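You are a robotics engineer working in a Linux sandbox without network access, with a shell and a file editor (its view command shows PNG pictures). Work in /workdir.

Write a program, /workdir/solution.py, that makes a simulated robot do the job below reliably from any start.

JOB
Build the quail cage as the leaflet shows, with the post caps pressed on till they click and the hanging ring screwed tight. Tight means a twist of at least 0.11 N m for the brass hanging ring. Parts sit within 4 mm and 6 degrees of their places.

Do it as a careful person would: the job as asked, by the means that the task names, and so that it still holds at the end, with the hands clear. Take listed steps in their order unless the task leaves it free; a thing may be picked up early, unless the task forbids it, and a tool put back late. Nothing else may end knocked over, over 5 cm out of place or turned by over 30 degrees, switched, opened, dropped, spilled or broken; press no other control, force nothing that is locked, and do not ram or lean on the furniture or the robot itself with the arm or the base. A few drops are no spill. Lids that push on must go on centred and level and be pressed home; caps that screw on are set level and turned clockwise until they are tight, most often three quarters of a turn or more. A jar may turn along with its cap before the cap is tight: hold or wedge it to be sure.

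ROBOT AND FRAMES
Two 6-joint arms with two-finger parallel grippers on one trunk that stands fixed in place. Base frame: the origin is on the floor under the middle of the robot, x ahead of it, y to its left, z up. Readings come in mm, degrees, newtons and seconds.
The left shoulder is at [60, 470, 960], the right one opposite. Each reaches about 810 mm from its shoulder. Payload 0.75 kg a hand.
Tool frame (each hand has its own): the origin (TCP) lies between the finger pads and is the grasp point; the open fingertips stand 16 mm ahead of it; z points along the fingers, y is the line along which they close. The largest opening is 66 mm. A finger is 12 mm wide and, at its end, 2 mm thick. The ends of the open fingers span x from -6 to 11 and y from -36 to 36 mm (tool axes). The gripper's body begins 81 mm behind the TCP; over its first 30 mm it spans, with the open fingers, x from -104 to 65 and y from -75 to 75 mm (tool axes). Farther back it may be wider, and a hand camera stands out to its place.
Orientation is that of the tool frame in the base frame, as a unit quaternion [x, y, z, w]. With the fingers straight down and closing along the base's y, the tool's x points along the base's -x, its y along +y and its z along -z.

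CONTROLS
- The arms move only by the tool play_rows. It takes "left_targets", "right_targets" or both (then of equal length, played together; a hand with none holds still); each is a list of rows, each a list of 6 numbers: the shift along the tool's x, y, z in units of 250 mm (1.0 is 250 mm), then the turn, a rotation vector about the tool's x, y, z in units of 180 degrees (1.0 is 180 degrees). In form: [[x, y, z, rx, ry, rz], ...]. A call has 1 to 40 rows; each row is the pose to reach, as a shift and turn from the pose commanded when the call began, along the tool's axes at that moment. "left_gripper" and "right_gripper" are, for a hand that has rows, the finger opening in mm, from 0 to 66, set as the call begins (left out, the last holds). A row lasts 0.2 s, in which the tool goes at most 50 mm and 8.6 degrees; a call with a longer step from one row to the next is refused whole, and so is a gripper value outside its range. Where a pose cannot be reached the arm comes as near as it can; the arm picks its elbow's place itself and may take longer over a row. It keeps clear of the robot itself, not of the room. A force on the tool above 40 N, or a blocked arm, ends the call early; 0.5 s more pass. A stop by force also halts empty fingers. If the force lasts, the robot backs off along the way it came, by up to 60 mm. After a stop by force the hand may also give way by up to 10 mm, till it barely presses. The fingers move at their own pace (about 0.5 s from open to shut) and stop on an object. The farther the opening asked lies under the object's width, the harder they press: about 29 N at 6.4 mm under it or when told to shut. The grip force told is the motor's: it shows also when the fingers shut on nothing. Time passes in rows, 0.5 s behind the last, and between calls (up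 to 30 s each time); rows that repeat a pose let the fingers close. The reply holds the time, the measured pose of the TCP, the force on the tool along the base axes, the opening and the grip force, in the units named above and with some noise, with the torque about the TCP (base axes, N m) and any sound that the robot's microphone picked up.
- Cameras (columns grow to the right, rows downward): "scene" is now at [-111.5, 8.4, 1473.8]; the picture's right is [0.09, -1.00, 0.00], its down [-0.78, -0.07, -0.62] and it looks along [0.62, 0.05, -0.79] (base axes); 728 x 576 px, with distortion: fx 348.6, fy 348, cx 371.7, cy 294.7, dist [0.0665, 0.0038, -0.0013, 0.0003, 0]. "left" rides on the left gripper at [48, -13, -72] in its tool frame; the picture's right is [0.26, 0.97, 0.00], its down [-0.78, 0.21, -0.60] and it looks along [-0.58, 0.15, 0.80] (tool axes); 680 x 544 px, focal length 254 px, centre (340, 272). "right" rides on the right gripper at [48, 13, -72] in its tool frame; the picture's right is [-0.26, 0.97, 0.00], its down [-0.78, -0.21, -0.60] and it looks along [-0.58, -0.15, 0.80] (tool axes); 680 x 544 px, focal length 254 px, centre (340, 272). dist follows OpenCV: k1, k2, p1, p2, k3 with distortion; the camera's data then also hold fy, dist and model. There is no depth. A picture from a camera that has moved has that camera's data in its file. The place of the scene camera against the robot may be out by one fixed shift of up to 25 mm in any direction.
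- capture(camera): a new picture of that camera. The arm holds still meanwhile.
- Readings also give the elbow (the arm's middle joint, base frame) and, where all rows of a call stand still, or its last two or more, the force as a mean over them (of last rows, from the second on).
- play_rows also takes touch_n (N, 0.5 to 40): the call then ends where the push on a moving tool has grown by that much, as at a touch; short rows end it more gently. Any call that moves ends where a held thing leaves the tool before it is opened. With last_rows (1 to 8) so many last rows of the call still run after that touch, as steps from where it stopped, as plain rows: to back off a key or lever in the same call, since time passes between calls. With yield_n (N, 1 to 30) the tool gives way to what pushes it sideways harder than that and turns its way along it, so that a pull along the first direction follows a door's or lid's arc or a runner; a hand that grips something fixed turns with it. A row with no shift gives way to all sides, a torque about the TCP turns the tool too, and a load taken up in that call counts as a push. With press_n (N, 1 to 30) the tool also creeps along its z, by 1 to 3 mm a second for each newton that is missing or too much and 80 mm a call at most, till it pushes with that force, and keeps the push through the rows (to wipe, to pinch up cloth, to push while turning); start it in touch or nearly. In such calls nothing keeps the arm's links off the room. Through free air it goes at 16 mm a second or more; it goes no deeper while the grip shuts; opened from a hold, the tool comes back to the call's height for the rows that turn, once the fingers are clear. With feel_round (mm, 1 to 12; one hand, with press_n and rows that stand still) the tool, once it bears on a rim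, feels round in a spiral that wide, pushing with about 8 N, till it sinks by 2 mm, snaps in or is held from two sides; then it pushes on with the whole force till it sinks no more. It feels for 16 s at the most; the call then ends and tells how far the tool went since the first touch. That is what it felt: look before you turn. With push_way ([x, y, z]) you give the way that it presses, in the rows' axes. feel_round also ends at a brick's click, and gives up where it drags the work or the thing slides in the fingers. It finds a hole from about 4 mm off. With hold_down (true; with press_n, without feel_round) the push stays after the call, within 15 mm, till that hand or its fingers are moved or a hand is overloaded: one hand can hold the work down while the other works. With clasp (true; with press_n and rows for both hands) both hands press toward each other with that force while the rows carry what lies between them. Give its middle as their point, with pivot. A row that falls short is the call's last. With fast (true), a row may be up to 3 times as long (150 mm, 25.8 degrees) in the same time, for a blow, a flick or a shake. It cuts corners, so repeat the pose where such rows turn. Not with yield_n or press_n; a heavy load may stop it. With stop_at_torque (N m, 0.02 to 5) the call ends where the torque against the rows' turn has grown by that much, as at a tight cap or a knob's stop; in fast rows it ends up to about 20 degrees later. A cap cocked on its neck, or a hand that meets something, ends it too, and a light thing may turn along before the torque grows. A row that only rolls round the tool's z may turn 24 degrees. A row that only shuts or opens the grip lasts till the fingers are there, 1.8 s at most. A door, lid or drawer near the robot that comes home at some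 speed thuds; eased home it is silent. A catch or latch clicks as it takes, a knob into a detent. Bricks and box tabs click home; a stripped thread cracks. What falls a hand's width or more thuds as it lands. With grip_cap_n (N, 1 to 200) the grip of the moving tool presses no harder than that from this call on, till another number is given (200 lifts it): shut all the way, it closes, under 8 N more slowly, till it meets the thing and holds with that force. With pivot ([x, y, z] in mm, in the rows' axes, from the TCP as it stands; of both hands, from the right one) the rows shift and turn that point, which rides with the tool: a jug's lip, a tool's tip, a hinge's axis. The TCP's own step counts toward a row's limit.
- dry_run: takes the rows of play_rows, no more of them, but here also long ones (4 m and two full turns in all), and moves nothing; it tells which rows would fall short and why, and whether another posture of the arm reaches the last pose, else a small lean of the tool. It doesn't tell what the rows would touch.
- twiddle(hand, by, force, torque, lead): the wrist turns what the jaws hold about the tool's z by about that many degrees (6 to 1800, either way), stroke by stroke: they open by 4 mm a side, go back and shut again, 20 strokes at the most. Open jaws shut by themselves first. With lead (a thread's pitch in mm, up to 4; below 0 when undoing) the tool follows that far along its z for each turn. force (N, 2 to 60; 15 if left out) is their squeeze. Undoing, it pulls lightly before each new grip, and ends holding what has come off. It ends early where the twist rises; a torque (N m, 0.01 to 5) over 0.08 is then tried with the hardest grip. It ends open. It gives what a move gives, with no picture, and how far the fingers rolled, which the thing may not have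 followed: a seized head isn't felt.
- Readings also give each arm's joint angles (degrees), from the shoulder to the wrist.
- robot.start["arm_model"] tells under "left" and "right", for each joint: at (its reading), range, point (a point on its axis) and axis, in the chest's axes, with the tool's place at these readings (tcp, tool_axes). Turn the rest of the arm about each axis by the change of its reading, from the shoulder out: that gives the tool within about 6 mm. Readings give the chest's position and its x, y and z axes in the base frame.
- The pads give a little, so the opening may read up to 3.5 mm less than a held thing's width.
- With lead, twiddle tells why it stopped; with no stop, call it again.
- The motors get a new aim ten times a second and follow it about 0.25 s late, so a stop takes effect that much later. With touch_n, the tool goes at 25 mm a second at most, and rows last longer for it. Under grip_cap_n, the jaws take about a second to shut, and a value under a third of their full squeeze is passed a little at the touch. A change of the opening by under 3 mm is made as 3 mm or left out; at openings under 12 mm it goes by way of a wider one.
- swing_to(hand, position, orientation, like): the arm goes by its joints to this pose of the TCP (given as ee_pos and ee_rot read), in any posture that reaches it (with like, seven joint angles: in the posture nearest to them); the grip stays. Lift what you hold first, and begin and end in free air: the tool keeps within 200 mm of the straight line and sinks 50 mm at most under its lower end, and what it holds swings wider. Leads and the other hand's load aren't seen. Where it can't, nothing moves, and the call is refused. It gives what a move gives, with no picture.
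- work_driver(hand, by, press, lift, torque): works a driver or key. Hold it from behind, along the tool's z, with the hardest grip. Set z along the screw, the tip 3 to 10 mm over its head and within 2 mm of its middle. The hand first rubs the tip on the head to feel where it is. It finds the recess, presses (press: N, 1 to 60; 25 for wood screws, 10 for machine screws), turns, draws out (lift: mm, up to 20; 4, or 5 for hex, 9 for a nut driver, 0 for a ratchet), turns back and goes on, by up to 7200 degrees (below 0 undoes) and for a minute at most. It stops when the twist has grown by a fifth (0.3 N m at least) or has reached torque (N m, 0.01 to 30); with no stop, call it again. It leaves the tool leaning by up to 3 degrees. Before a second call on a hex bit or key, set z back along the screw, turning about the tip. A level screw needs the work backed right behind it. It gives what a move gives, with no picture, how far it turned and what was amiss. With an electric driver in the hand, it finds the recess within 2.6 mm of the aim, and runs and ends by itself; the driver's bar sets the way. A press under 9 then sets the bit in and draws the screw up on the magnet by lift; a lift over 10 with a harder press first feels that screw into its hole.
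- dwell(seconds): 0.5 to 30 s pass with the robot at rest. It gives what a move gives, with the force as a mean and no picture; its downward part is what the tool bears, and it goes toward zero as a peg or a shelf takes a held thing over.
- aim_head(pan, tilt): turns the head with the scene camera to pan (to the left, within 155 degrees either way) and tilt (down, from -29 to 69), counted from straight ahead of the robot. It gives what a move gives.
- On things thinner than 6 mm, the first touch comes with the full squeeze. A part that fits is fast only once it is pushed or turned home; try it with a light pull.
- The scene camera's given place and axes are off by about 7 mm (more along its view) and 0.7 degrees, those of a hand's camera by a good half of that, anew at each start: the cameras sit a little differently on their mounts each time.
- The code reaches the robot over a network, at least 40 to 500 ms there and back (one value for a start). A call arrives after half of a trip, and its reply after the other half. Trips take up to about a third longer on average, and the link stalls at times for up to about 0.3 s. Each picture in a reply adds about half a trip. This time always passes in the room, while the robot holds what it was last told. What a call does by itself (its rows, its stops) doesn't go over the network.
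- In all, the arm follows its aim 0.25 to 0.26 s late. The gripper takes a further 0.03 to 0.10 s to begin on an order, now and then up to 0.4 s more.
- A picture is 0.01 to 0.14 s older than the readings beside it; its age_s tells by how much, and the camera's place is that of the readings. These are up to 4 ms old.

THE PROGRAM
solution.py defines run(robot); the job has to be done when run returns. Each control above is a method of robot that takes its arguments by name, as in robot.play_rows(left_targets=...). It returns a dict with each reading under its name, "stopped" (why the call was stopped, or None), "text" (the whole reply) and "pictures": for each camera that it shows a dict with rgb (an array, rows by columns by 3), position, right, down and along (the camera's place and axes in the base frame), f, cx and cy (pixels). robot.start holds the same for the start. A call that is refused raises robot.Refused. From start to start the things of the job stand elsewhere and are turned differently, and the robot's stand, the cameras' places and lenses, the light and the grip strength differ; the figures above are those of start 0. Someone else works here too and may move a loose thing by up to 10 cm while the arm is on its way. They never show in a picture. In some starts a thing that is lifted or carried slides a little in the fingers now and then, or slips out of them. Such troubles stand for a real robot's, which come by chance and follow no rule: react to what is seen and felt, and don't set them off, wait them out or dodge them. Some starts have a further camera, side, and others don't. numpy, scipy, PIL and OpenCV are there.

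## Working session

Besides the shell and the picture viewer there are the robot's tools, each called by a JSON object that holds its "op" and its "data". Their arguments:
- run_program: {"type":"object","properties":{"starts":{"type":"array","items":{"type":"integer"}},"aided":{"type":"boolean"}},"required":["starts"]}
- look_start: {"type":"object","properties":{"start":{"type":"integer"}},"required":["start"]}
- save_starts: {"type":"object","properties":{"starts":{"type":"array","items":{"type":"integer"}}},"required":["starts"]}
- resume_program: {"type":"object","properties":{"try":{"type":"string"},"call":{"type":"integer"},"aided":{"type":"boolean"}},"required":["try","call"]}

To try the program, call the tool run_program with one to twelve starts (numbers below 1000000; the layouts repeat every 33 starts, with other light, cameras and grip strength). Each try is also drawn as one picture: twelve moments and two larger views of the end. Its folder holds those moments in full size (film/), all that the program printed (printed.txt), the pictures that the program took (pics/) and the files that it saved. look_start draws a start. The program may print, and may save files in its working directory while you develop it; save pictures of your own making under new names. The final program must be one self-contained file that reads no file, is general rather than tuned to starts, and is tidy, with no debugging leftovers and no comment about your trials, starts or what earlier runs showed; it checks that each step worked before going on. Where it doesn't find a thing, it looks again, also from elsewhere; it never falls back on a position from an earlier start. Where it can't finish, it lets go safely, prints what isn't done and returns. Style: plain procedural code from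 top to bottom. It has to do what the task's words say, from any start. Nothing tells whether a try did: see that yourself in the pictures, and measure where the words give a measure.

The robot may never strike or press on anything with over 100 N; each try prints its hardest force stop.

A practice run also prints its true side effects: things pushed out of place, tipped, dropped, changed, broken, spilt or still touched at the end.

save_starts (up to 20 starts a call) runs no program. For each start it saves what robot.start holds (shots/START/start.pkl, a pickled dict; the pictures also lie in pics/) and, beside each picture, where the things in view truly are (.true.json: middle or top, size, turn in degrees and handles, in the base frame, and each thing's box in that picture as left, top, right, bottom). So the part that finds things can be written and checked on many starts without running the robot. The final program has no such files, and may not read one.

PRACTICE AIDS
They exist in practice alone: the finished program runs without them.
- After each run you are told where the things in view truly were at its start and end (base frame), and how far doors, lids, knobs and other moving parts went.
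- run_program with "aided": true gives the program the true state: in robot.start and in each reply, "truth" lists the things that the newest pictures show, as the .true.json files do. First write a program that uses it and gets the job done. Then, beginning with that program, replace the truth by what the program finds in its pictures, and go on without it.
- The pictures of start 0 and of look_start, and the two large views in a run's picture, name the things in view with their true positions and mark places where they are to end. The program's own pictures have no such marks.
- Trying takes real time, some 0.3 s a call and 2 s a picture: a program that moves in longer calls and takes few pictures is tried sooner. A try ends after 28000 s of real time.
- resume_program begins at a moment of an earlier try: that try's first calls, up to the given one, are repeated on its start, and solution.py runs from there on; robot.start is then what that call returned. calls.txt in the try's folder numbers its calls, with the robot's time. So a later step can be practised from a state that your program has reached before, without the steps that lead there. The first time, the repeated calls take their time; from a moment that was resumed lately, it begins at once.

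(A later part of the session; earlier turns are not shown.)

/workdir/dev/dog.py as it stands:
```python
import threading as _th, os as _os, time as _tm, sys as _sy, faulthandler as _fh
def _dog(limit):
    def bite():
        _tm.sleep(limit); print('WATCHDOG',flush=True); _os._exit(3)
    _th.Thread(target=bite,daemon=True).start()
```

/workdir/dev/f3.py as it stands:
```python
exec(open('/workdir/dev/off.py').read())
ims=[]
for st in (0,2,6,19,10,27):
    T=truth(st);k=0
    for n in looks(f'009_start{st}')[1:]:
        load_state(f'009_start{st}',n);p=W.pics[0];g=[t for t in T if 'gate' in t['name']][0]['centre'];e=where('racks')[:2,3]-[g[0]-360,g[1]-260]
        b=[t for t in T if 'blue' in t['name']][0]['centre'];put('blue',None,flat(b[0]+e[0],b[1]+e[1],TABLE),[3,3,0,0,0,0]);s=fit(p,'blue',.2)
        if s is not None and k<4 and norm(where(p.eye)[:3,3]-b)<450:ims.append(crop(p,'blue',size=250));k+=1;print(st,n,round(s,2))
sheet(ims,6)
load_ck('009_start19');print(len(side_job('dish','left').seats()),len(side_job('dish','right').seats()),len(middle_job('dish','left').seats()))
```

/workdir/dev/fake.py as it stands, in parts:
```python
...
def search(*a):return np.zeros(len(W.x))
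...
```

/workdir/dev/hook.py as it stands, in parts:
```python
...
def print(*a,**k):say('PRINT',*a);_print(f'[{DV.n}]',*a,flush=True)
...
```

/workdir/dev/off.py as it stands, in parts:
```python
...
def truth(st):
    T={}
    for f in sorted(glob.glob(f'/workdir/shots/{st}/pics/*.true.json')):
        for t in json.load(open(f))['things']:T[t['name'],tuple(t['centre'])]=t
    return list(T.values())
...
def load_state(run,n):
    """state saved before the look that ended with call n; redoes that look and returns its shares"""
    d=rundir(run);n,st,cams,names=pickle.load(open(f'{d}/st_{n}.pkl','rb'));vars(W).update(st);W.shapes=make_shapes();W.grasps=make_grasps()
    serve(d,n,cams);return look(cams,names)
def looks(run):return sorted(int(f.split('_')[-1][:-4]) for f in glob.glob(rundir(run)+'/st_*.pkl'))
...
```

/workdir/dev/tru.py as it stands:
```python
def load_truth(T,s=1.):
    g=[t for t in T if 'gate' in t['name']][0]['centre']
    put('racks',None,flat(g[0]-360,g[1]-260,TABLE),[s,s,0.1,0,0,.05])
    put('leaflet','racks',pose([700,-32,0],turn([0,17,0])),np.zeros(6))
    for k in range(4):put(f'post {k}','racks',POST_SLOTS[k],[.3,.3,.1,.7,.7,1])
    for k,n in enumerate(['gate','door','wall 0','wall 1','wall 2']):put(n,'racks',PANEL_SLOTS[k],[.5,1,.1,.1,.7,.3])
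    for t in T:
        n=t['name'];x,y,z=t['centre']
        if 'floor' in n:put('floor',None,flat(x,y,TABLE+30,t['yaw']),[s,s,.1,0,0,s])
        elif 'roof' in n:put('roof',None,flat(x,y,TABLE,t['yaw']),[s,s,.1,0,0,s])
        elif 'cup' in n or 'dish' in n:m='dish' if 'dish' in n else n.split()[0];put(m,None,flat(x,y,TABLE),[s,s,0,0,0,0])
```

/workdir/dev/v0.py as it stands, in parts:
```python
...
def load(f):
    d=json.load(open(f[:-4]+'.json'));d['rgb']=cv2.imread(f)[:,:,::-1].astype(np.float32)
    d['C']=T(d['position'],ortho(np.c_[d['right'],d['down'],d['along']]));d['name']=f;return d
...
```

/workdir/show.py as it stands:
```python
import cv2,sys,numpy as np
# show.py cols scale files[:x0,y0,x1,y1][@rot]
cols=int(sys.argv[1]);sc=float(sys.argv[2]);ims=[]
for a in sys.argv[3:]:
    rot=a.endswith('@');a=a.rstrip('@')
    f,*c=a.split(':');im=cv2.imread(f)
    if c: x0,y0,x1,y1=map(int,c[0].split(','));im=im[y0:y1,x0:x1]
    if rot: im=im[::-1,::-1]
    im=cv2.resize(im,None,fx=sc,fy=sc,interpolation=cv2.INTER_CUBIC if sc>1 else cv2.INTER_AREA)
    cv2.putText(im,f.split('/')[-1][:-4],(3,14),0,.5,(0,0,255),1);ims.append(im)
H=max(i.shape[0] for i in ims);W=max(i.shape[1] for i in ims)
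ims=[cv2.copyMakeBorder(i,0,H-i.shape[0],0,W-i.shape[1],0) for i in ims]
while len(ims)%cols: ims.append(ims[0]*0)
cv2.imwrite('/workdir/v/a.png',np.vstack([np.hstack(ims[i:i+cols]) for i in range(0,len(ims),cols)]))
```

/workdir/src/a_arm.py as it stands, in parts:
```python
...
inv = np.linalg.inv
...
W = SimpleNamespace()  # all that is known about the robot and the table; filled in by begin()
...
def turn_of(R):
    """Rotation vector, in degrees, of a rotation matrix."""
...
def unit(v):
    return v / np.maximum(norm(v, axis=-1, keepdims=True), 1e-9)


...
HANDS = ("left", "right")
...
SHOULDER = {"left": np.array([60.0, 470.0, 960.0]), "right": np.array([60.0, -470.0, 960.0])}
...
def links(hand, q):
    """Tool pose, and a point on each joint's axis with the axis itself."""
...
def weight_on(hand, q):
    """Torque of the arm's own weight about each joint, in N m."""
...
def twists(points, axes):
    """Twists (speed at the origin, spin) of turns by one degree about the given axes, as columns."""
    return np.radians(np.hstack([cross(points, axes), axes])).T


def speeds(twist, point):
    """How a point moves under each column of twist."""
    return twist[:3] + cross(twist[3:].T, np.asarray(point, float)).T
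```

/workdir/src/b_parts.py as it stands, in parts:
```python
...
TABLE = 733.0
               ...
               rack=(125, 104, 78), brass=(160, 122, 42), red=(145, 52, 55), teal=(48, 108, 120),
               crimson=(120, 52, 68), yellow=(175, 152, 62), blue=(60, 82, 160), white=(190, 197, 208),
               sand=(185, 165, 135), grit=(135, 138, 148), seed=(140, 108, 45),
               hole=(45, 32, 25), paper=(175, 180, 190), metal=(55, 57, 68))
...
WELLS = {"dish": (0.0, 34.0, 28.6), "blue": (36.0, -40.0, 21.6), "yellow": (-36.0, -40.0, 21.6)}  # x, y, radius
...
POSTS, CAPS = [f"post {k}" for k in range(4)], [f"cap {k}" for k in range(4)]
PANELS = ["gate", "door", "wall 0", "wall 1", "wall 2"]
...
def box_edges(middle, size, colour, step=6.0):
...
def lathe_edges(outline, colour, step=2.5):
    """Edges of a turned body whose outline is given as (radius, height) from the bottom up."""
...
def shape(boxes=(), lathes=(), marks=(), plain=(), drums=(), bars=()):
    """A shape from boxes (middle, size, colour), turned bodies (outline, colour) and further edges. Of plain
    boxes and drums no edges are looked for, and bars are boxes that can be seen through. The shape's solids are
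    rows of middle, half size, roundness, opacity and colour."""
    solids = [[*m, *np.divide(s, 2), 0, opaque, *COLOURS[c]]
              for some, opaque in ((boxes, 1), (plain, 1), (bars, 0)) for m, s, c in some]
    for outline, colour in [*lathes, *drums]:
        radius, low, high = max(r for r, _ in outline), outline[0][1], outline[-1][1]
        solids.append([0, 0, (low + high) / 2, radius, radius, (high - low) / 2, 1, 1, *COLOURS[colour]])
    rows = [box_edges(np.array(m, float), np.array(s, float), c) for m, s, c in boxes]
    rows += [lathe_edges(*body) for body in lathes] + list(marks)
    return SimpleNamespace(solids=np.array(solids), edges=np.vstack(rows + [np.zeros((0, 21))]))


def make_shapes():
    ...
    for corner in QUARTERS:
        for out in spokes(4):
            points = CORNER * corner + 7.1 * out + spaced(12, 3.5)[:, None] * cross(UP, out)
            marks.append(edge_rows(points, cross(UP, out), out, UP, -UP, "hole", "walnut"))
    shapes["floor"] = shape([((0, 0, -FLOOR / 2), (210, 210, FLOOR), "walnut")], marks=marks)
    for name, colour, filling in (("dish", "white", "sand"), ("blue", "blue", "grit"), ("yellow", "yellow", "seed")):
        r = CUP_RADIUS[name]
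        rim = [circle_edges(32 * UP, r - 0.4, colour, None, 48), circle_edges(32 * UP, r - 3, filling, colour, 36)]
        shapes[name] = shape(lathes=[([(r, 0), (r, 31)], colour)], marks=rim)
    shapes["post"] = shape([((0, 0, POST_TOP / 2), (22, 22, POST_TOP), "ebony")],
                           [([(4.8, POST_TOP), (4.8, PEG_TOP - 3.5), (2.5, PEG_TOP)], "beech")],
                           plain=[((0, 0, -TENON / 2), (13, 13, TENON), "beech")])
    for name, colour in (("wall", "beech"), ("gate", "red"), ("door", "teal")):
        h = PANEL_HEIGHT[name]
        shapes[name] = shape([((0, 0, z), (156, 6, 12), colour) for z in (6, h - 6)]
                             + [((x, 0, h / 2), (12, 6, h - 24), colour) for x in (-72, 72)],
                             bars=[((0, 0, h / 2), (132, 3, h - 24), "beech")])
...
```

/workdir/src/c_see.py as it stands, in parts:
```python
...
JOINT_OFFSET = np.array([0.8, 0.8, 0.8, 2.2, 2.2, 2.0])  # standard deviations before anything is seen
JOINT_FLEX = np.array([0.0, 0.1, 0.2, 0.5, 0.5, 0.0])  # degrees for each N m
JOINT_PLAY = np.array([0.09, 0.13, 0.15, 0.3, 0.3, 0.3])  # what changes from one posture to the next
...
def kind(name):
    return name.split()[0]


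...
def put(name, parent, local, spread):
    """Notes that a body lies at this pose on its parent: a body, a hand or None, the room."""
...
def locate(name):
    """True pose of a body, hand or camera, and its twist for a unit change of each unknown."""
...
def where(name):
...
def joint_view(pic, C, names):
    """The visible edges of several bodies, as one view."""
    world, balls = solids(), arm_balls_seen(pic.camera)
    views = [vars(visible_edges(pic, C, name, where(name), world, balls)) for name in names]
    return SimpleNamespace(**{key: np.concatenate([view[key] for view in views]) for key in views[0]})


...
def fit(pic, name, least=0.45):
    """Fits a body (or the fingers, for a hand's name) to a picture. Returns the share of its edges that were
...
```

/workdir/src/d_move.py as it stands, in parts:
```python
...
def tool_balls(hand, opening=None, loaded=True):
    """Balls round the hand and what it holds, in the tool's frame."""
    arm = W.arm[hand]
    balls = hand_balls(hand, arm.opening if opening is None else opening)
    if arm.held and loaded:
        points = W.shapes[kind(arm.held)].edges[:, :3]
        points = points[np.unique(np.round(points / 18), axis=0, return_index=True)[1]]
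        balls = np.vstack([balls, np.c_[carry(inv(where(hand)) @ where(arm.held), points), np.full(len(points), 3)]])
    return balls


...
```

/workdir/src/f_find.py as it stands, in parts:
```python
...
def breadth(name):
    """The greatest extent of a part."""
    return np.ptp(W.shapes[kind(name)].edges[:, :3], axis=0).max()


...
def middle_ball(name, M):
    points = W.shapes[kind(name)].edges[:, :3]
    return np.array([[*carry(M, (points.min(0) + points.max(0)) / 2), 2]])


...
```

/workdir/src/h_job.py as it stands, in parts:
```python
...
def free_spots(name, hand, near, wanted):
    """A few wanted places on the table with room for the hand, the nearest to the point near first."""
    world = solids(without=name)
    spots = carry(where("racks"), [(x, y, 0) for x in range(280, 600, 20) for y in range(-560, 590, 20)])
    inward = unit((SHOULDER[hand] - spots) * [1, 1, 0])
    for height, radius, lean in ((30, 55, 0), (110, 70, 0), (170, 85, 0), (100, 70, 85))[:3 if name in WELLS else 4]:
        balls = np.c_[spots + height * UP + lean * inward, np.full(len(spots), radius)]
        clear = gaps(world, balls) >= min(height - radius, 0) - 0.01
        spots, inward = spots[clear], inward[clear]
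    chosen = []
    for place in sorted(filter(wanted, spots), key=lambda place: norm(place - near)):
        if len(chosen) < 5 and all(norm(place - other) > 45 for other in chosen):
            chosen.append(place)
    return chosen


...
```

View /workdir/v/a.png

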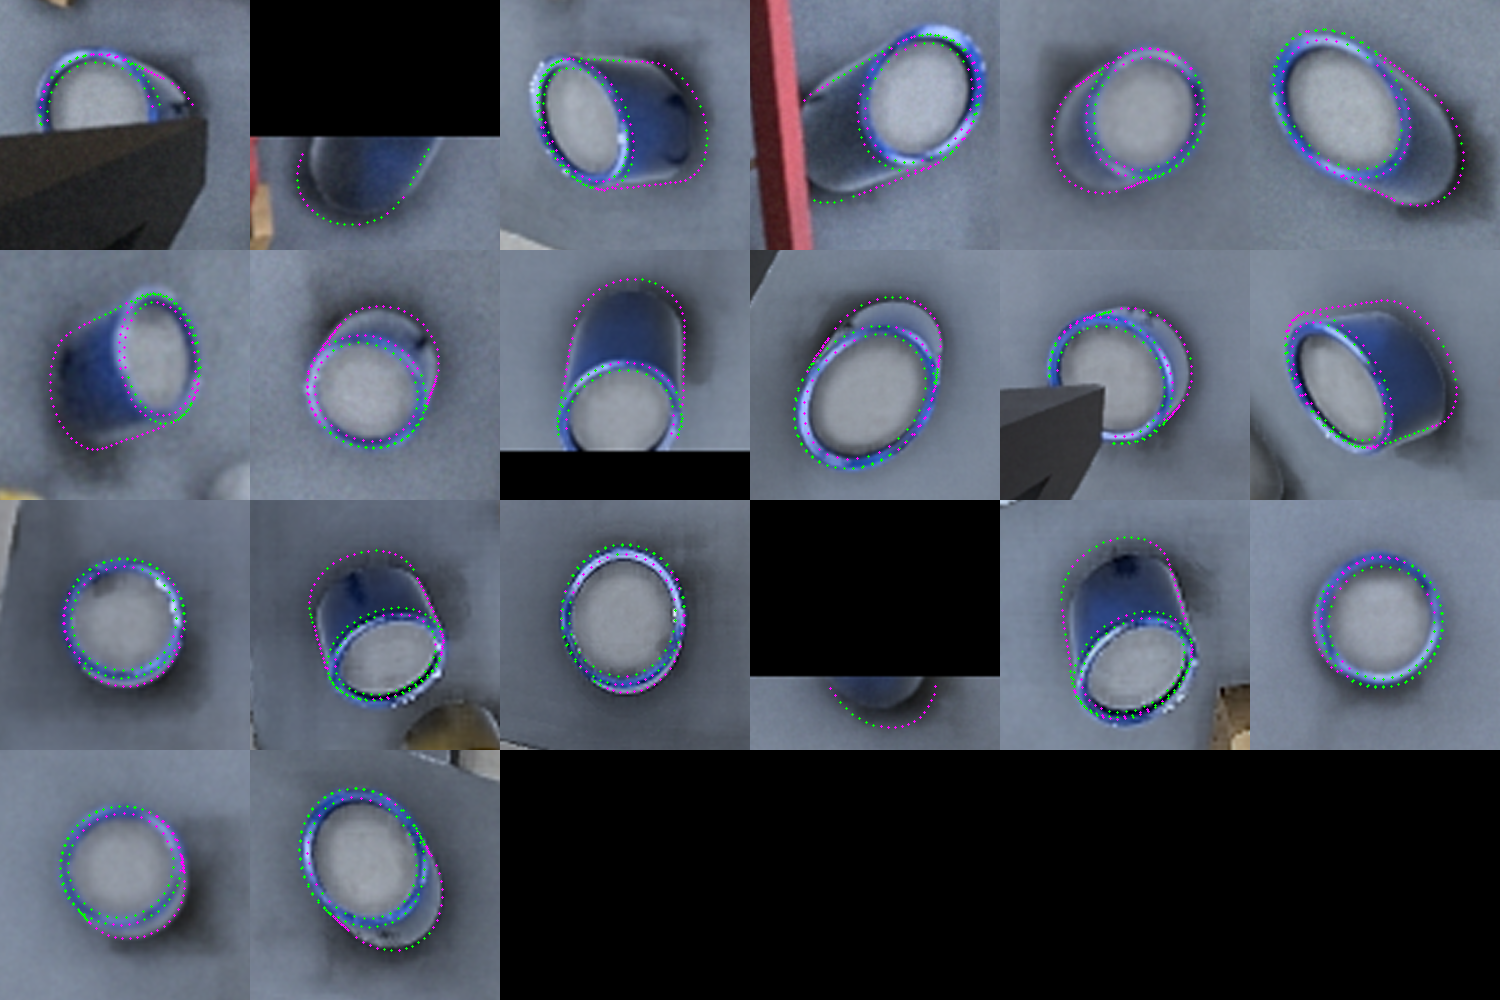

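```bash
cd /workdir; python3 - <<'E'
def sub(f,a,b,n=1):
    s=open(f).read();assert a in s,(f,a);open(f,'w').write(s.replace(a,b) if n==0 else s.replace(a,b,n))
f='src/b_parts.py'
sub(f,'blue=(60, 82, 160)','blue=(100, 120, 195)')
sub(f,'grit=(135, 138, 148)','grit=(138, 140, 148)')
sub(f,'shapes[name] = shape(lathes=[([(r, 0), (r, 31)], colour)], marks=rim)','shapes[name] = shape(drums=[([(r, 0), (r, 31.5)], colour)], marks=rim)')
sub(f,'''    return SimpleNamespace(solids=np.array(solids), edges=np.vstack(rows + [np.zeros((0, 21))]))''','''    unseen = [box_edges(np.array(m, float), np.array(s, float), c) for m, s, c in plain]
    hull = np.vstack(rows + unseen + [lathe_edges(*body) for body in drums])[:, :3]
    return SimpleNamespace(solids=np.array(solids), edges=np.vstack(rows + [np.zeros((0, 21))]), hull=hull)''')
sub(f,'rows of middle, half size, roundness, opacity and colour."""','rows of middle, half size, roundness, opacity and colour; its hull is a cloud of points on its outside."""')
sub('src/d_move.py','points = W.shapes[kind(arm.held)].edges[:, :3]','points = W.shapes[kind(arm.held)].hull')
sub('src/f_find.py','np.ptp(W.shapes[kind(name)].edges[:, :3], axis=0)','np.ptp(W.shapes[kind(name)].hull, axis=0)')
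sub('src/f_find.py','points = W.shapes[kind(name)].edges[:, :3]','points = W.shapes[kind(name)].hull')
sub('src/h_job.py','''for y in range(-560, 590, 20)])
''','''for y in range(-560, 590, 20)])
    spots[:, 2] = TABLE
''')
E
sed -i 's/^sheet(ims,6)/sheet(ims[:12],6)/' dev/f3.py; python3 dev/f3.py | tr '\n' ';'; cp v/a.png v/b.png; python3 show.py 2 .62 runs/009_start19/o_0016.jpg runs/009_start2/o_0020.jpg runs/009_start2/o_0009.jpg runs/009_start19/o_0018.jpg; python3 -c "
import cv2,numpy as np
a=cv2.imread('/workdir/v/a.png');b=cv2.imread('/workdir/v/b.png');b=cv2.resize(b,(a.shape[1],b.shape[0]*a.shape[1]//b.shape[1]));cv2.imwrite('/workdir/v/a.png',np.vstack([b,a]))"
```

```text
0 13 0.52;0 23 0.51;0 30 0.71;0 32 0.65;2 11 0.6;2 13 0.69;2 20 0.51;2 29 0.61;6 14 0.71;6 19 0.71;6 23 0.67;6 33 0.85;19 11 0.8;19 14 0.63;19 18 0.85;10 12 0.67;10 14 0.7;10 19 0.67;27 21 0.85;120 120 120;
```

View /workdir/v/a.png

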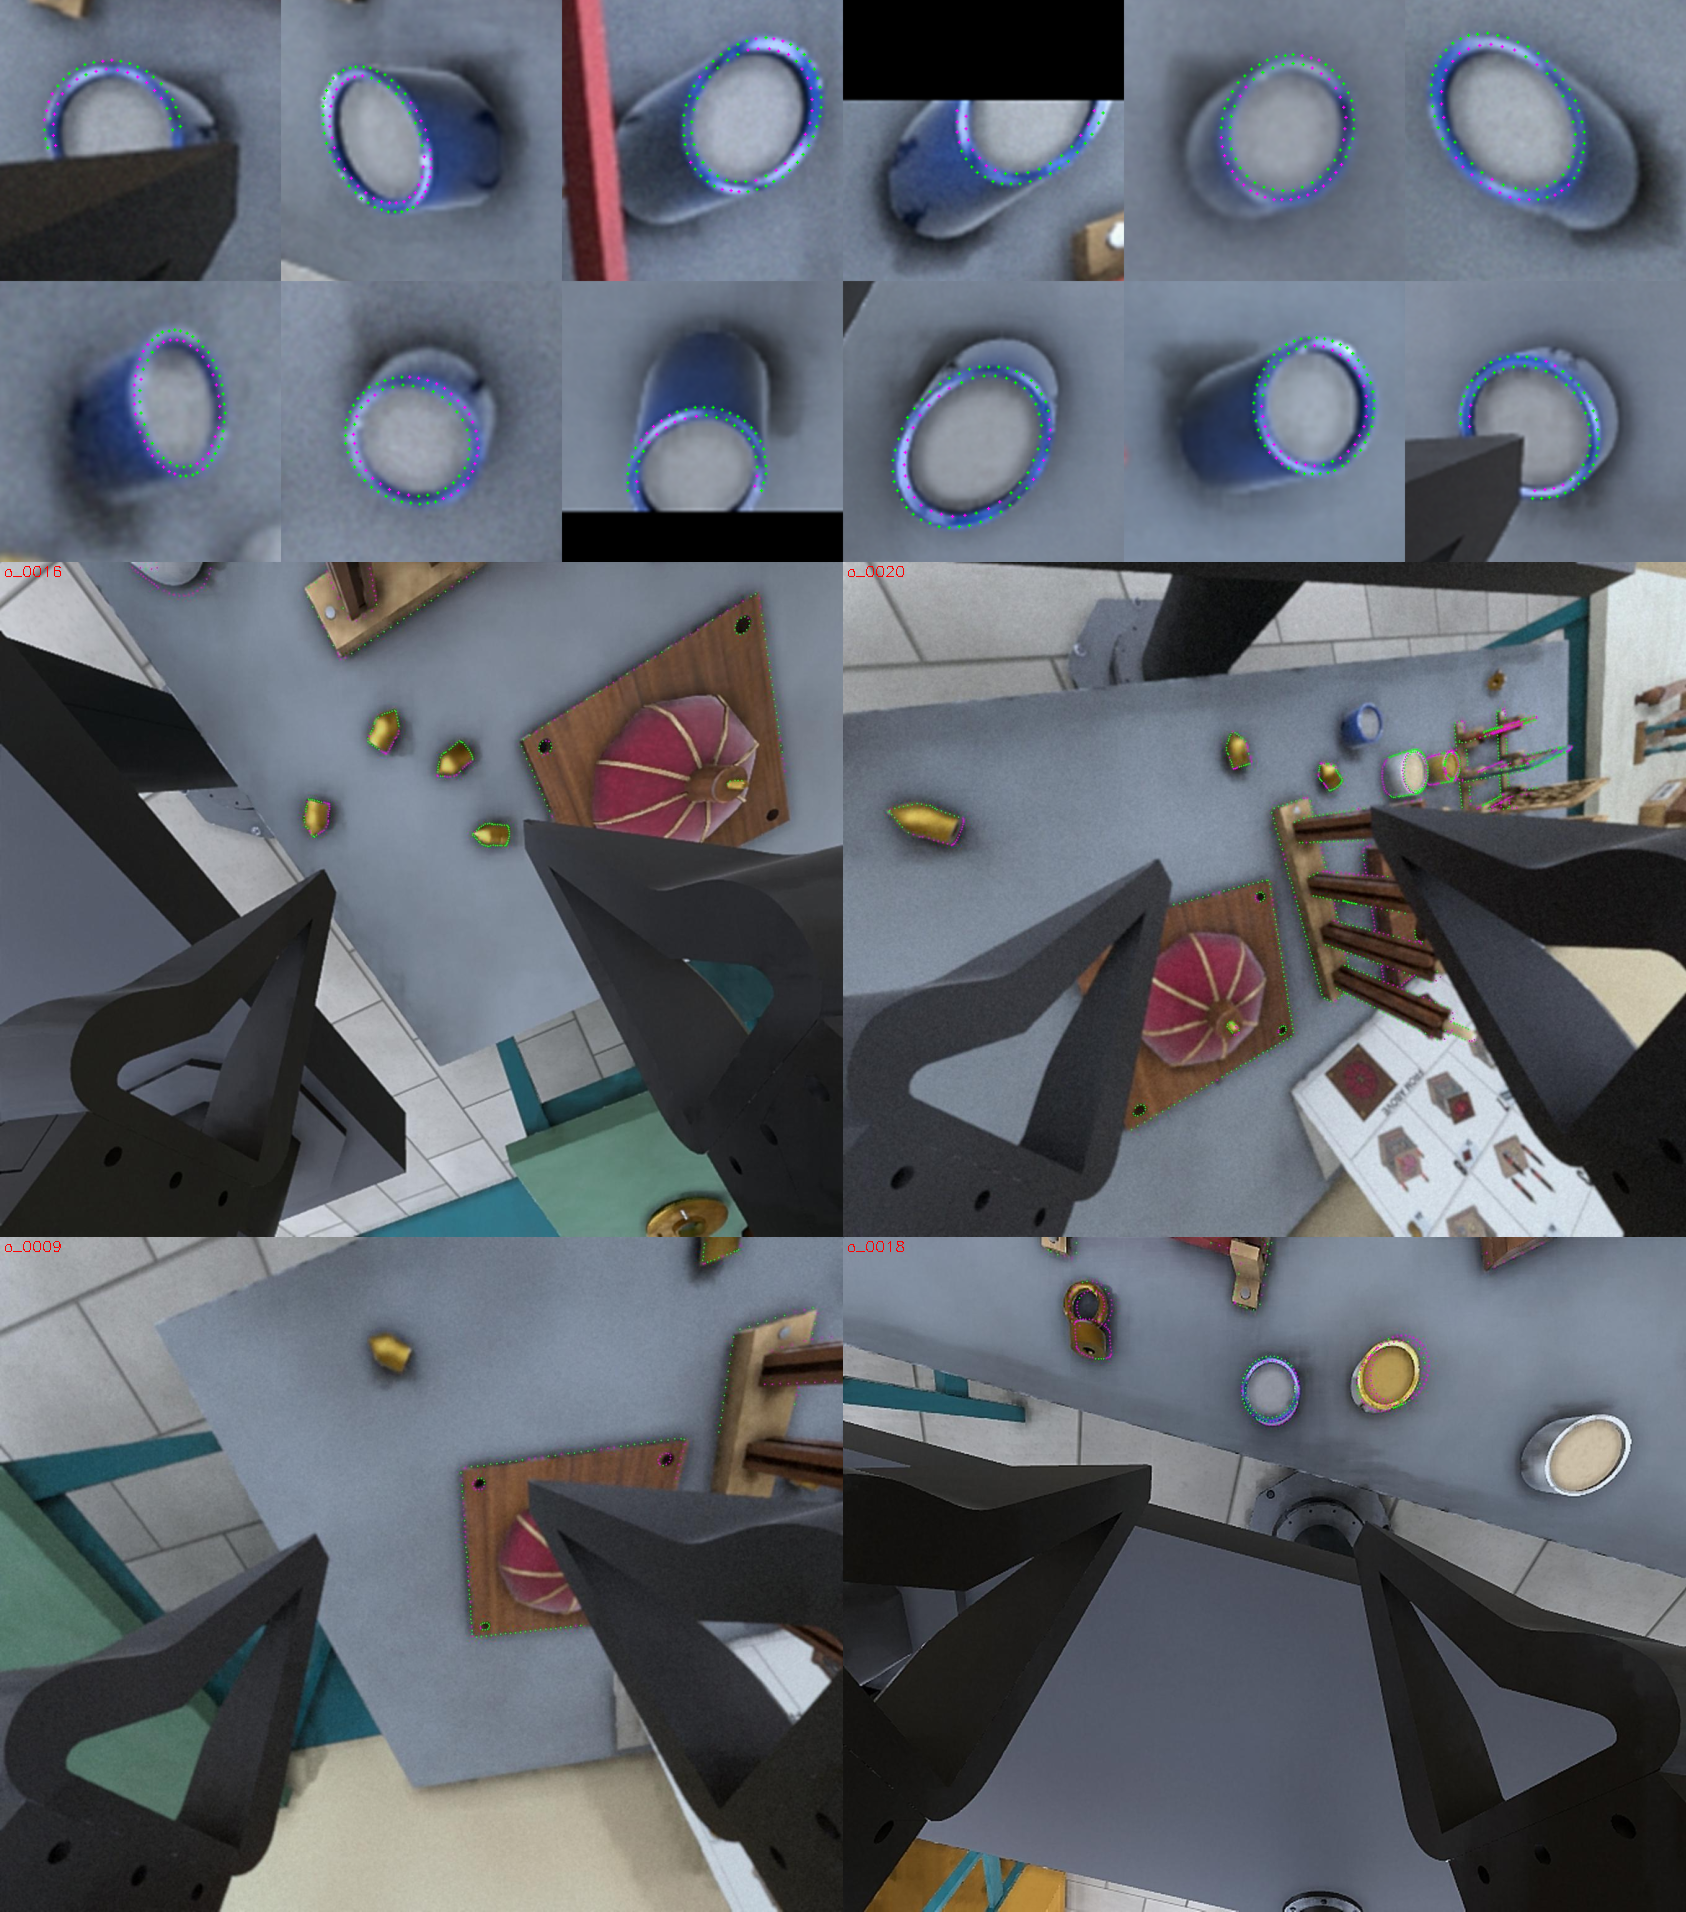

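```bash
cd /workdir; cat > dev/c1.py <<'E'
exec(open('/workdir/dev/off.py').read())
out=[]
for run in sys.argv[1:]:
  st=int(run.split('start')[1]);T=truth(st)
  for n in looks(run):
    load_state(run,n);p=W.pics[0];h=p.camera;C=where(p.eye);R=where('racks');q=W.arm[h].q.copy();mount=W.arm[h].mount;way=W.arm[h].way.copy()
    load_truth(T,.3);C=where('racks')@inv(R)@C
    for c in CAPS+['ring']:
        if c in W.bodies:W.bodies[c].present=False
    put(p.eye,None,C,[4,4,4,.8,.8,.8]);names=['racks','floor','roof']+list(WELLS)+POSTS+PANELS
    v=joint_view(p,C,names)
    if len(v.u)<60:continue
    W.x+=search(p,v,-locate(p.eye)[1]);C=where(p.eye);put(p.eye,None,C,[4,4,4,.8,.8,.8])
    sh={k:fit(p,k) for k in names};b=W.bodies[p.eye].block
    good=[v for v in sh.values() if v is not None];out.append((st,n,h,q,way,mount,where(p.eye),W.P[b,b].copy(),np.mean(good)))
pickle.dump(out,open('/workdir/dev/cams.pkl','wb'));print(len(out))
E
python3 dev/c1.py 009_start{0,2,6,19,10,27}
cat > dev/c2.py <<'E'
exec(open('/workdir/dev/off.py').read())
D=pickle.load(open('/workdir/dev/cams.pkl','rb'))
def design(h,q,way,mount,x):
    qq=q+x;tool,pts,ax=links(h,qq);C=tool@mount;tw=twists(pts,ax)
    def loc(t):return np.vstack([speeds(t,C[:3,3]),np.degrees(t[3:])])
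    Jq=loc(tw);w=weight_on(h,q)
    Jm=np.block([[tool[:3,:3],np.zeros((3,3))],[np.zeros((3,3)),tool[:3,:3]]])
    Jb=loc(np.hstack([np.vstack([np.eye(3),np.zeros((3,3))]),twists(SHOULDER[h],np.eye(3))]))
    Jl=np.vstack([np.c_[unit(pts[2]-pts[1]),unit(pts[3]-pts[2])],np.zeros((3,2))])
    return C,dict(off=Jq,flex=Jq*w,mt=Jm[:,:3],mr=Jm[:,3:],bt=Jb[:,:3],br=Jb[:,3:5],len=Jl,back=Jq*np.sign(w),way=Jq*(way*2-1),gain=Jq*np.radians(q-[0,0,90,0,60,0]),sin=Jq*np.sin(np.radians(q)),cos=Jq*np.cos(np.radians(q)))
def ev(pr,play,show=False):
    L=0;N=0
    for st in sorted({d[0] for d in D}):
      for h in HANDS:
        ds=[d for d in D if d[0]==st and d[2]==h and d[8]>.55]
        if len(ds)<2:continue
        x=np.zeros(6)
        for it in range(2):
            A=[];y=[];Rs=[]
            for _,n,_,q,way,mount,Ct,P,_ in ds:
                C,J=design(h,q,way,mount,x);A.append(np.hstack([J[k]*pr[k] for k in pr]));y.append(np.r_[(Ct-C)[:3,3],turn_of(Ct[:3,:3]@C[:3,:3].T)]+J['off']@x);Rs.append(P+J['off']*play**2@J['off'].T)
            from scipy.linalg import block_diag
            A=np.vstack(A);y=np.concatenate(y);S=A@A.T+block_diag(*Rs);z=np.linalg.solve(S,y);th=A.T@z;x=th[:6]*pr['off']
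        L+=y@z+np.linalg.slogdet(S)[1];N+=len(y)
        if show:
            o=0;s=''
            for k in pr:m=J[k].shape[1];s+=f' {k}{(th[o:o+m]*pr[k]).round(2)}';o+=m
            print(st,h,len(ds),'chi %.1f'%(y@z/len(y)),s)
    return L
base=dict(off=JOINT_OFFSET,mt=5.,mr=.35,flex=JOINT_FLEX)
print('base',ev(base,JOINT_PLAY,True))
for f in(0,.3,.6,1.5,2.5):print('play',f,ev(base,JOINT_PLAY*f))
for k,vs in dict(flex=[0,JOINT_FLEX*3],mr=[.2,.7],bt=[1,3],br=[.1,.3],len=[1,3],back=[.1,.3],way=[.05,.15],gain=[.1,.3,1],sin=[.2,.6],cos=[.2,.6]).items():print(k,[round(ev({**base,k:v},JOINT_PLAY*.6)) for v in vs])
E
python3 dev/c2.py
```

```text
70
0 left 9 chi 1.1  off[-0.11 -0.88  0.22  0.32 -0.17  0.06] mt[-1.18  1.85  4.49] mr[-0.23  0.49 -0.01] flex[ 0.    0.05  0.05  0.26 -0.07  0.  ]
0 right 9 chi 1.9  off[ 0.03 -0.21  0.16  0.07  0.17  0.67] mt[-1.54  2.59 -1.08] mr[-0.46 -0.03  0.01] flex[ 0.   -0.02 -0.07  0.16  0.37  0.  ]
2 left 5 chi 3.6  off[-0.35 -1.21  0.56  0.16  1.98 -2.57] mt[10.4  -8.25 -0.67] mr[-0.18 -0.27  0.1 ] flex[ 0.   -0.    0.21  0.46 -0.28  0.  ]
2 right 11 chi 3.7  off[-0.74 -1.56  1.29  3.   -2.6   1.02] mt[-2.14 -1.88 -1.69] mr[0.04 0.35 0.04] flex[0.   0.07 0.16 0.15 0.12 0.  ]
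6 left 8 chi 1.6  off[-0.07  0.86 -0.22  0.35 -0.29 -2.89] mt[-0.75  1.3  -0.06] mr[0.52 0.06 0.08] flex[ 0.   -0.08  0.02 -0.31 -0.11  0.  ]
6 right 8 chi 1.3  off[ 0.84  0.18  0.33 -2.2   0.06  1.01] mt[ 4.08  3.41 -5.11] mr[ 0.22 -0.28  0.02] flex[ 0.   -0.   -0.19  0.29  0.26  0.  ]
10 left 3 chi 5.7  off[ 1.84  1.01  0.49 -4.41 -0.18 -1.72] mt[-6.89 -2.75 -1.59] mr[ 0.06 -0.01  0.07] flex[ 0.   -0.02 -0.36 -0.13  0.21  0.  ]
10 right 3 chi 0.6  off[ 0.17  0.41 -0.1  -1.33  0.49  1.87] mt[-4.8   0.66  5.92] mr[0.04 0.09 0.05] flex[ 0.    0.05 -0.04  0.03  0.02  0.  ]
19 left 3 chi 4.3  off[ 2.01  0.82 -0.9  -4.17  1.78  2.18] mt[-4.7  -1.57  5.95] mr[-0.68  0.05 -0.06] flex[ 0.   -0.05 -0.24  0.18  0.23  0.  ]
19 right 3 chi 0.7  off[ 0.66 -0.43  0.44  0.32 -1.96  1.36] mt[ 2.14  0.77 -2.84] mr[0.02 0.05 0.04] flex[ 0.   -0.02  0.08  0.1  -0.07  0.  ]
27 left 4 chi 2.2  off[ 0.34  0.05 -0.95  0.19  0.79  2.21] mt[ 5.98 -7.07  1.18] mr[ 0.66 -0.27 -0.05] flex[ 0.   -0.08  0.22  0.15 -0.05  0.  ]
27 right 2 chi 1.8  off[ 0.64 -0.46  0.03 -0.53 -2.21  3.87] mt[  5.54 -14.34   2.56] mr[-0.18 -0.11  0.18] flex[ 0.    0.   -0.01  0.    0.05  0.  ]
base 1035.6202221623168
play 0 4703.820468583954
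play 0.3 1708.1668482432808
play 0.6 1268.8855484348408
play 1.5 930.7860829235925
play 2.5 924.3410816478412
flex [1309, 1287]
mr [1285, 1275]
bt [899, 768]
br [1178, 1080]
len [1238, 1226]
back [1267, 1278]
way [1209, 1173]
gain [1113, 1043, 1053]
sin [1077, 1050]
cos [1136, 1073]
```

```bash
cd /workdir; ls; wc -l src/*.py dev/*.py; cat build.sh; cat src/a_arm.py
```

```text
__pycache__
build.sh
dev
mont.py
pics
runs
shots
show.py
solution.py
src
start0
v
   144 src/a_arm.py
   137 src/b_parts.py
   394 src/c_see.py
   272 src/d_move.py
   103 src/e_look.py
   167 src/f_find.py
   263 src/g_handle.py
   262 src/h_job.py
    87 src/z_run.py
    95 dev/base0.py
    16 dev/c1.py
    33 dev/c2.py
     5 dev/dog.py
    12 dev/e1.py
    13 dev/e2.py
    29 dev/e3.py
    26 dev/e4.py
    14 dev/f1.py
    11 dev/f2.py
    10 dev/f3.py
    49 dev/fake.py
    72 dev/hook.py
     9 dev/k2.py
    23 dev/kin.py
    13 dev/lagfit.py
    19 dev/m1.py
     9 dev/m10.py
    44 dev/m11.py
    15 dev/m2.py
    10 dev/m3.py
    23 dev/m4.py
    22 dev/m5.py
    37 dev/m6.py
     5 dev/m7.py
    35 dev/m8.py
    14 dev/m9.py
    62 dev/off.py
     6 dev/r1.py
    23 dev/t1.py
    11 dev/t2.py
    11 dev/tru.py
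    52 dev/v0.py
  2657 total
#!/bin/bash
# build.sh            -> final file;  [STOP=..] [QUIET=0] build.sh main.py [checkpoint] -> development build
cd /workdir
if [ -z "$1" ]; then cat src/*.py | sed -e :a -e '/^\n*$/{$d;N;ba' -e '}' > solution.py
else (cat src/*.py dev/dog.py dev/tru.py dev/hook.py; echo "DOG=${DOG:-4500};RESUME='${2:+/workdir/$2}'"; sed "s/@STOP@/$STOP/;s/@QUIET@/${QUIET:-0}/" $1) > solution.py; fi
python3 -m py_compile solution.py
"""Builds the quail cage of the leaflet with two soft arms.

One Kalman filter holds the errors of the arms and cameras and the pose of every part. It is fed with
the parts' edges as found in the pictures. Units: mm, degrees, newtons; a pose is a 4 x 4 matrix.
"""
from types import SimpleNamespace

import cv2
import numpy as np

cv2.setNumThreads(1)
inv = np.linalg.inv
norm = np.linalg.norm
W = SimpleNamespace()  # all that is known about the robot and the table; filled in by begin()

# ---------------------------------------------------------------- poses

UP = np.array([0.0, 0.0, 1.0])


def turn(vector):
    """Rotation matrix of a rotation vector in degrees."""
    return cv2.Rodrigues(np.radians(np.array(vector, float)))[0]


def turn_of(R):
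    """Rotation vector, in degrees, of a rotation matrix."""
    skew = np.array([R[2, 1] - R[1, 2], R[0, 2] - R[2, 0], R[1, 0] - R[0, 1]]) / 2
    size, cos = norm(skew), (np.trace(R) - 1) / 2
    if size < 1e-4 and cos < 0:
        return np.degrees(cv2.Rodrigues(np.array(R))[0].ravel())
    return skew * np.degrees(np.arctan2(size, cos)) / max(size, 1e-12)


def pose(place=(0, 0, 0), R=None):
    M = np.eye(4)
    M[:3, 3] = place
    if R is not None:
        M[:3, :3] = R
    return M


def flat(x, y, z, yaw=0.0):
    return pose([x, y, z], turn([0, 0, yaw]))


def yaw_of(M, axis=0):
    return np.degrees(np.arctan2(M[1, axis], M[0, axis]))


def wrap(angle, period=360.0):
    return (angle + period / 2) % period - period / 2


def carry(M, points):
    return np.asarray(points, float) @ M[:3, :3].T + M[:3, 3]


def lifted(M, height):
    return pose([0, 0, height]) @ M


def between(A, B, share):
    return pose(A[:3, 3] + share * (B - A)[:3, 3], turn(share * turn_of(B[:3, :3] @ A[:3, :3].T)) @ A[:3, :3])


def unit(v):
    return v / np.maximum(norm(v, axis=-1, keepdims=True), 1e-9)


def cross(a, b):
    return a[..., [1, 2, 0]] * b[..., [2, 0, 1]] - a[..., [2, 0, 1]] * b[..., [1, 2, 0]]


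def pointing(yaw, tilt, roll=0.0):
    """Tool axes: fingers down, swung up by tilt towards the direction yaw, then rolled."""
    return turn([0, 0, yaw]) @ turn([0, 180 - tilt, 0]) @ turn([0, 0, roll])


# ---------------------------------------------------------------- the arms

HANDS = ("left", "right")
OTHER = {"left": "right", "right": "left"}
SENSE = {"left": -1, "right": 1}  # the arms are mirror images
SHOULDER = {"left": np.array([60.0, 470.0, 960.0]), "right": np.array([60.0, -470.0, 960.0])}
UPPER_ARM, FOREARM, WRIST = np.array([60.0, 0.0, 300.0]), 300.0, 199.8
JOINT_LOW = np.array([-120, -70, 24, -165, 12, -171.0])  # clear of the stops and the singular postures
JOINT_HIGH = np.array([120, 66, 165, 165, 120, 171.0])


def links(hand, q):
    """Tool pose, and a point on each joint's axis with the axis itself."""
    s = SENSE[hand]
    R = turn([0, 0, s * q[0]])
    side = R[:, 1]
    elbow = SHOULDER[hand] + R @ turn([0, q[1], 0]) @ UPPER_ARM
    R = R @ turn([0, q[1] + q[2] - 90, 0])
    wrist, along = elbow + FOREARM * R[:, 0], R[:, 0]
    R = R @ turn([s * q[3], 0, 0])
    hinge = R[:, 1]
    R = R @ turn([0, q[4] + 90, 0]) @ turn([0, 0, s * q[5]])
    points = np.array([SHOULDER[hand], SHOULDER[hand], elbow, wrist, wrist, wrist])
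    return pose(wrist + WRIST * R[:, 2], R), points, np.array([s * UP, side, side, s * along, hinge, s * R[:, 2]])


def forward(hand, q):
    return links(hand, q)[0]


def backward(hand, M):
    """Joint angles for a tool pose, with the elbow up and the wrist bent forward; None beyond reach."""
    s, w = SENSE[hand], M[:3, 3] - WRIST * M[:3, 2] - SHOULDER[hand]
    d, upper = norm(w), norm(UPPER_ARM)
    if not 60 < d < upper + FOREARM - 0.1:
        return None
    azimuth, rise = np.degrees([np.arctan2(w[1], w[0]), np.arcsin(w[2] / d)])
    a = np.degrees(np.arccos((upper ** 2 + d * d - FOREARM ** 2) / (2 * upper * d)))
    b = np.degrees(np.arccos((FOREARM ** 2 + d * d - upper ** 2) / (2 * FOREARM * d)))
    lean = 90 - rise - a - np.degrees(np.arctan2(UPPER_ARM[0], UPPER_ARM[2]))
    R = (turn([0, 0, azimuth]) @ turn([0, b - rise, 0])).T @ M[:3, :3]
    roll, bend, spin = np.degrees([np.arctan2(R[1, 2], -R[2, 2]), np.arccos(np.clip(R[0, 2], -1, 1)),
                                   np.arctan2(R[0, 1], -R[0, 0])])
    return np.array([s * azimuth, lean, b - rise + 90 - lean, s * roll, bend, s * spin])


def weight_on(hand, q):
    """Torque of the arm's own weight about each joint, in N m."""
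    tool, points, axes = links(hand, q)
    middles = np.array([0.3 * points[1] + 0.7 * points[2], 0.4 * points[2] + 0.6 * points[3],
                        carry(tool, [-8, 0, -105])])
    pulls = np.array([[1, 1, 1], [1, 1, 1], [0, 1, 1], [0, 0, 1], [0, 0, 1], [0, 0, 1]]) * [7.8, 7.3, 7.1]
    return (cross(pulls @ middles - pulls.sum(1)[:, None] * points, -UP) * axes).sum(1) / 1000


def twists(points, axes):
    """Twists (speed at the origin, spin) of turns by one degree about the given axes, as columns."""
    return np.radians(np.hstack([cross(points, axes), axes])).T


def speeds(twist, point):
    """How a point moves under each column of twist."""
    return twist[:3] + cross(twist[3:].T, np.asarray(point, float)).T
```

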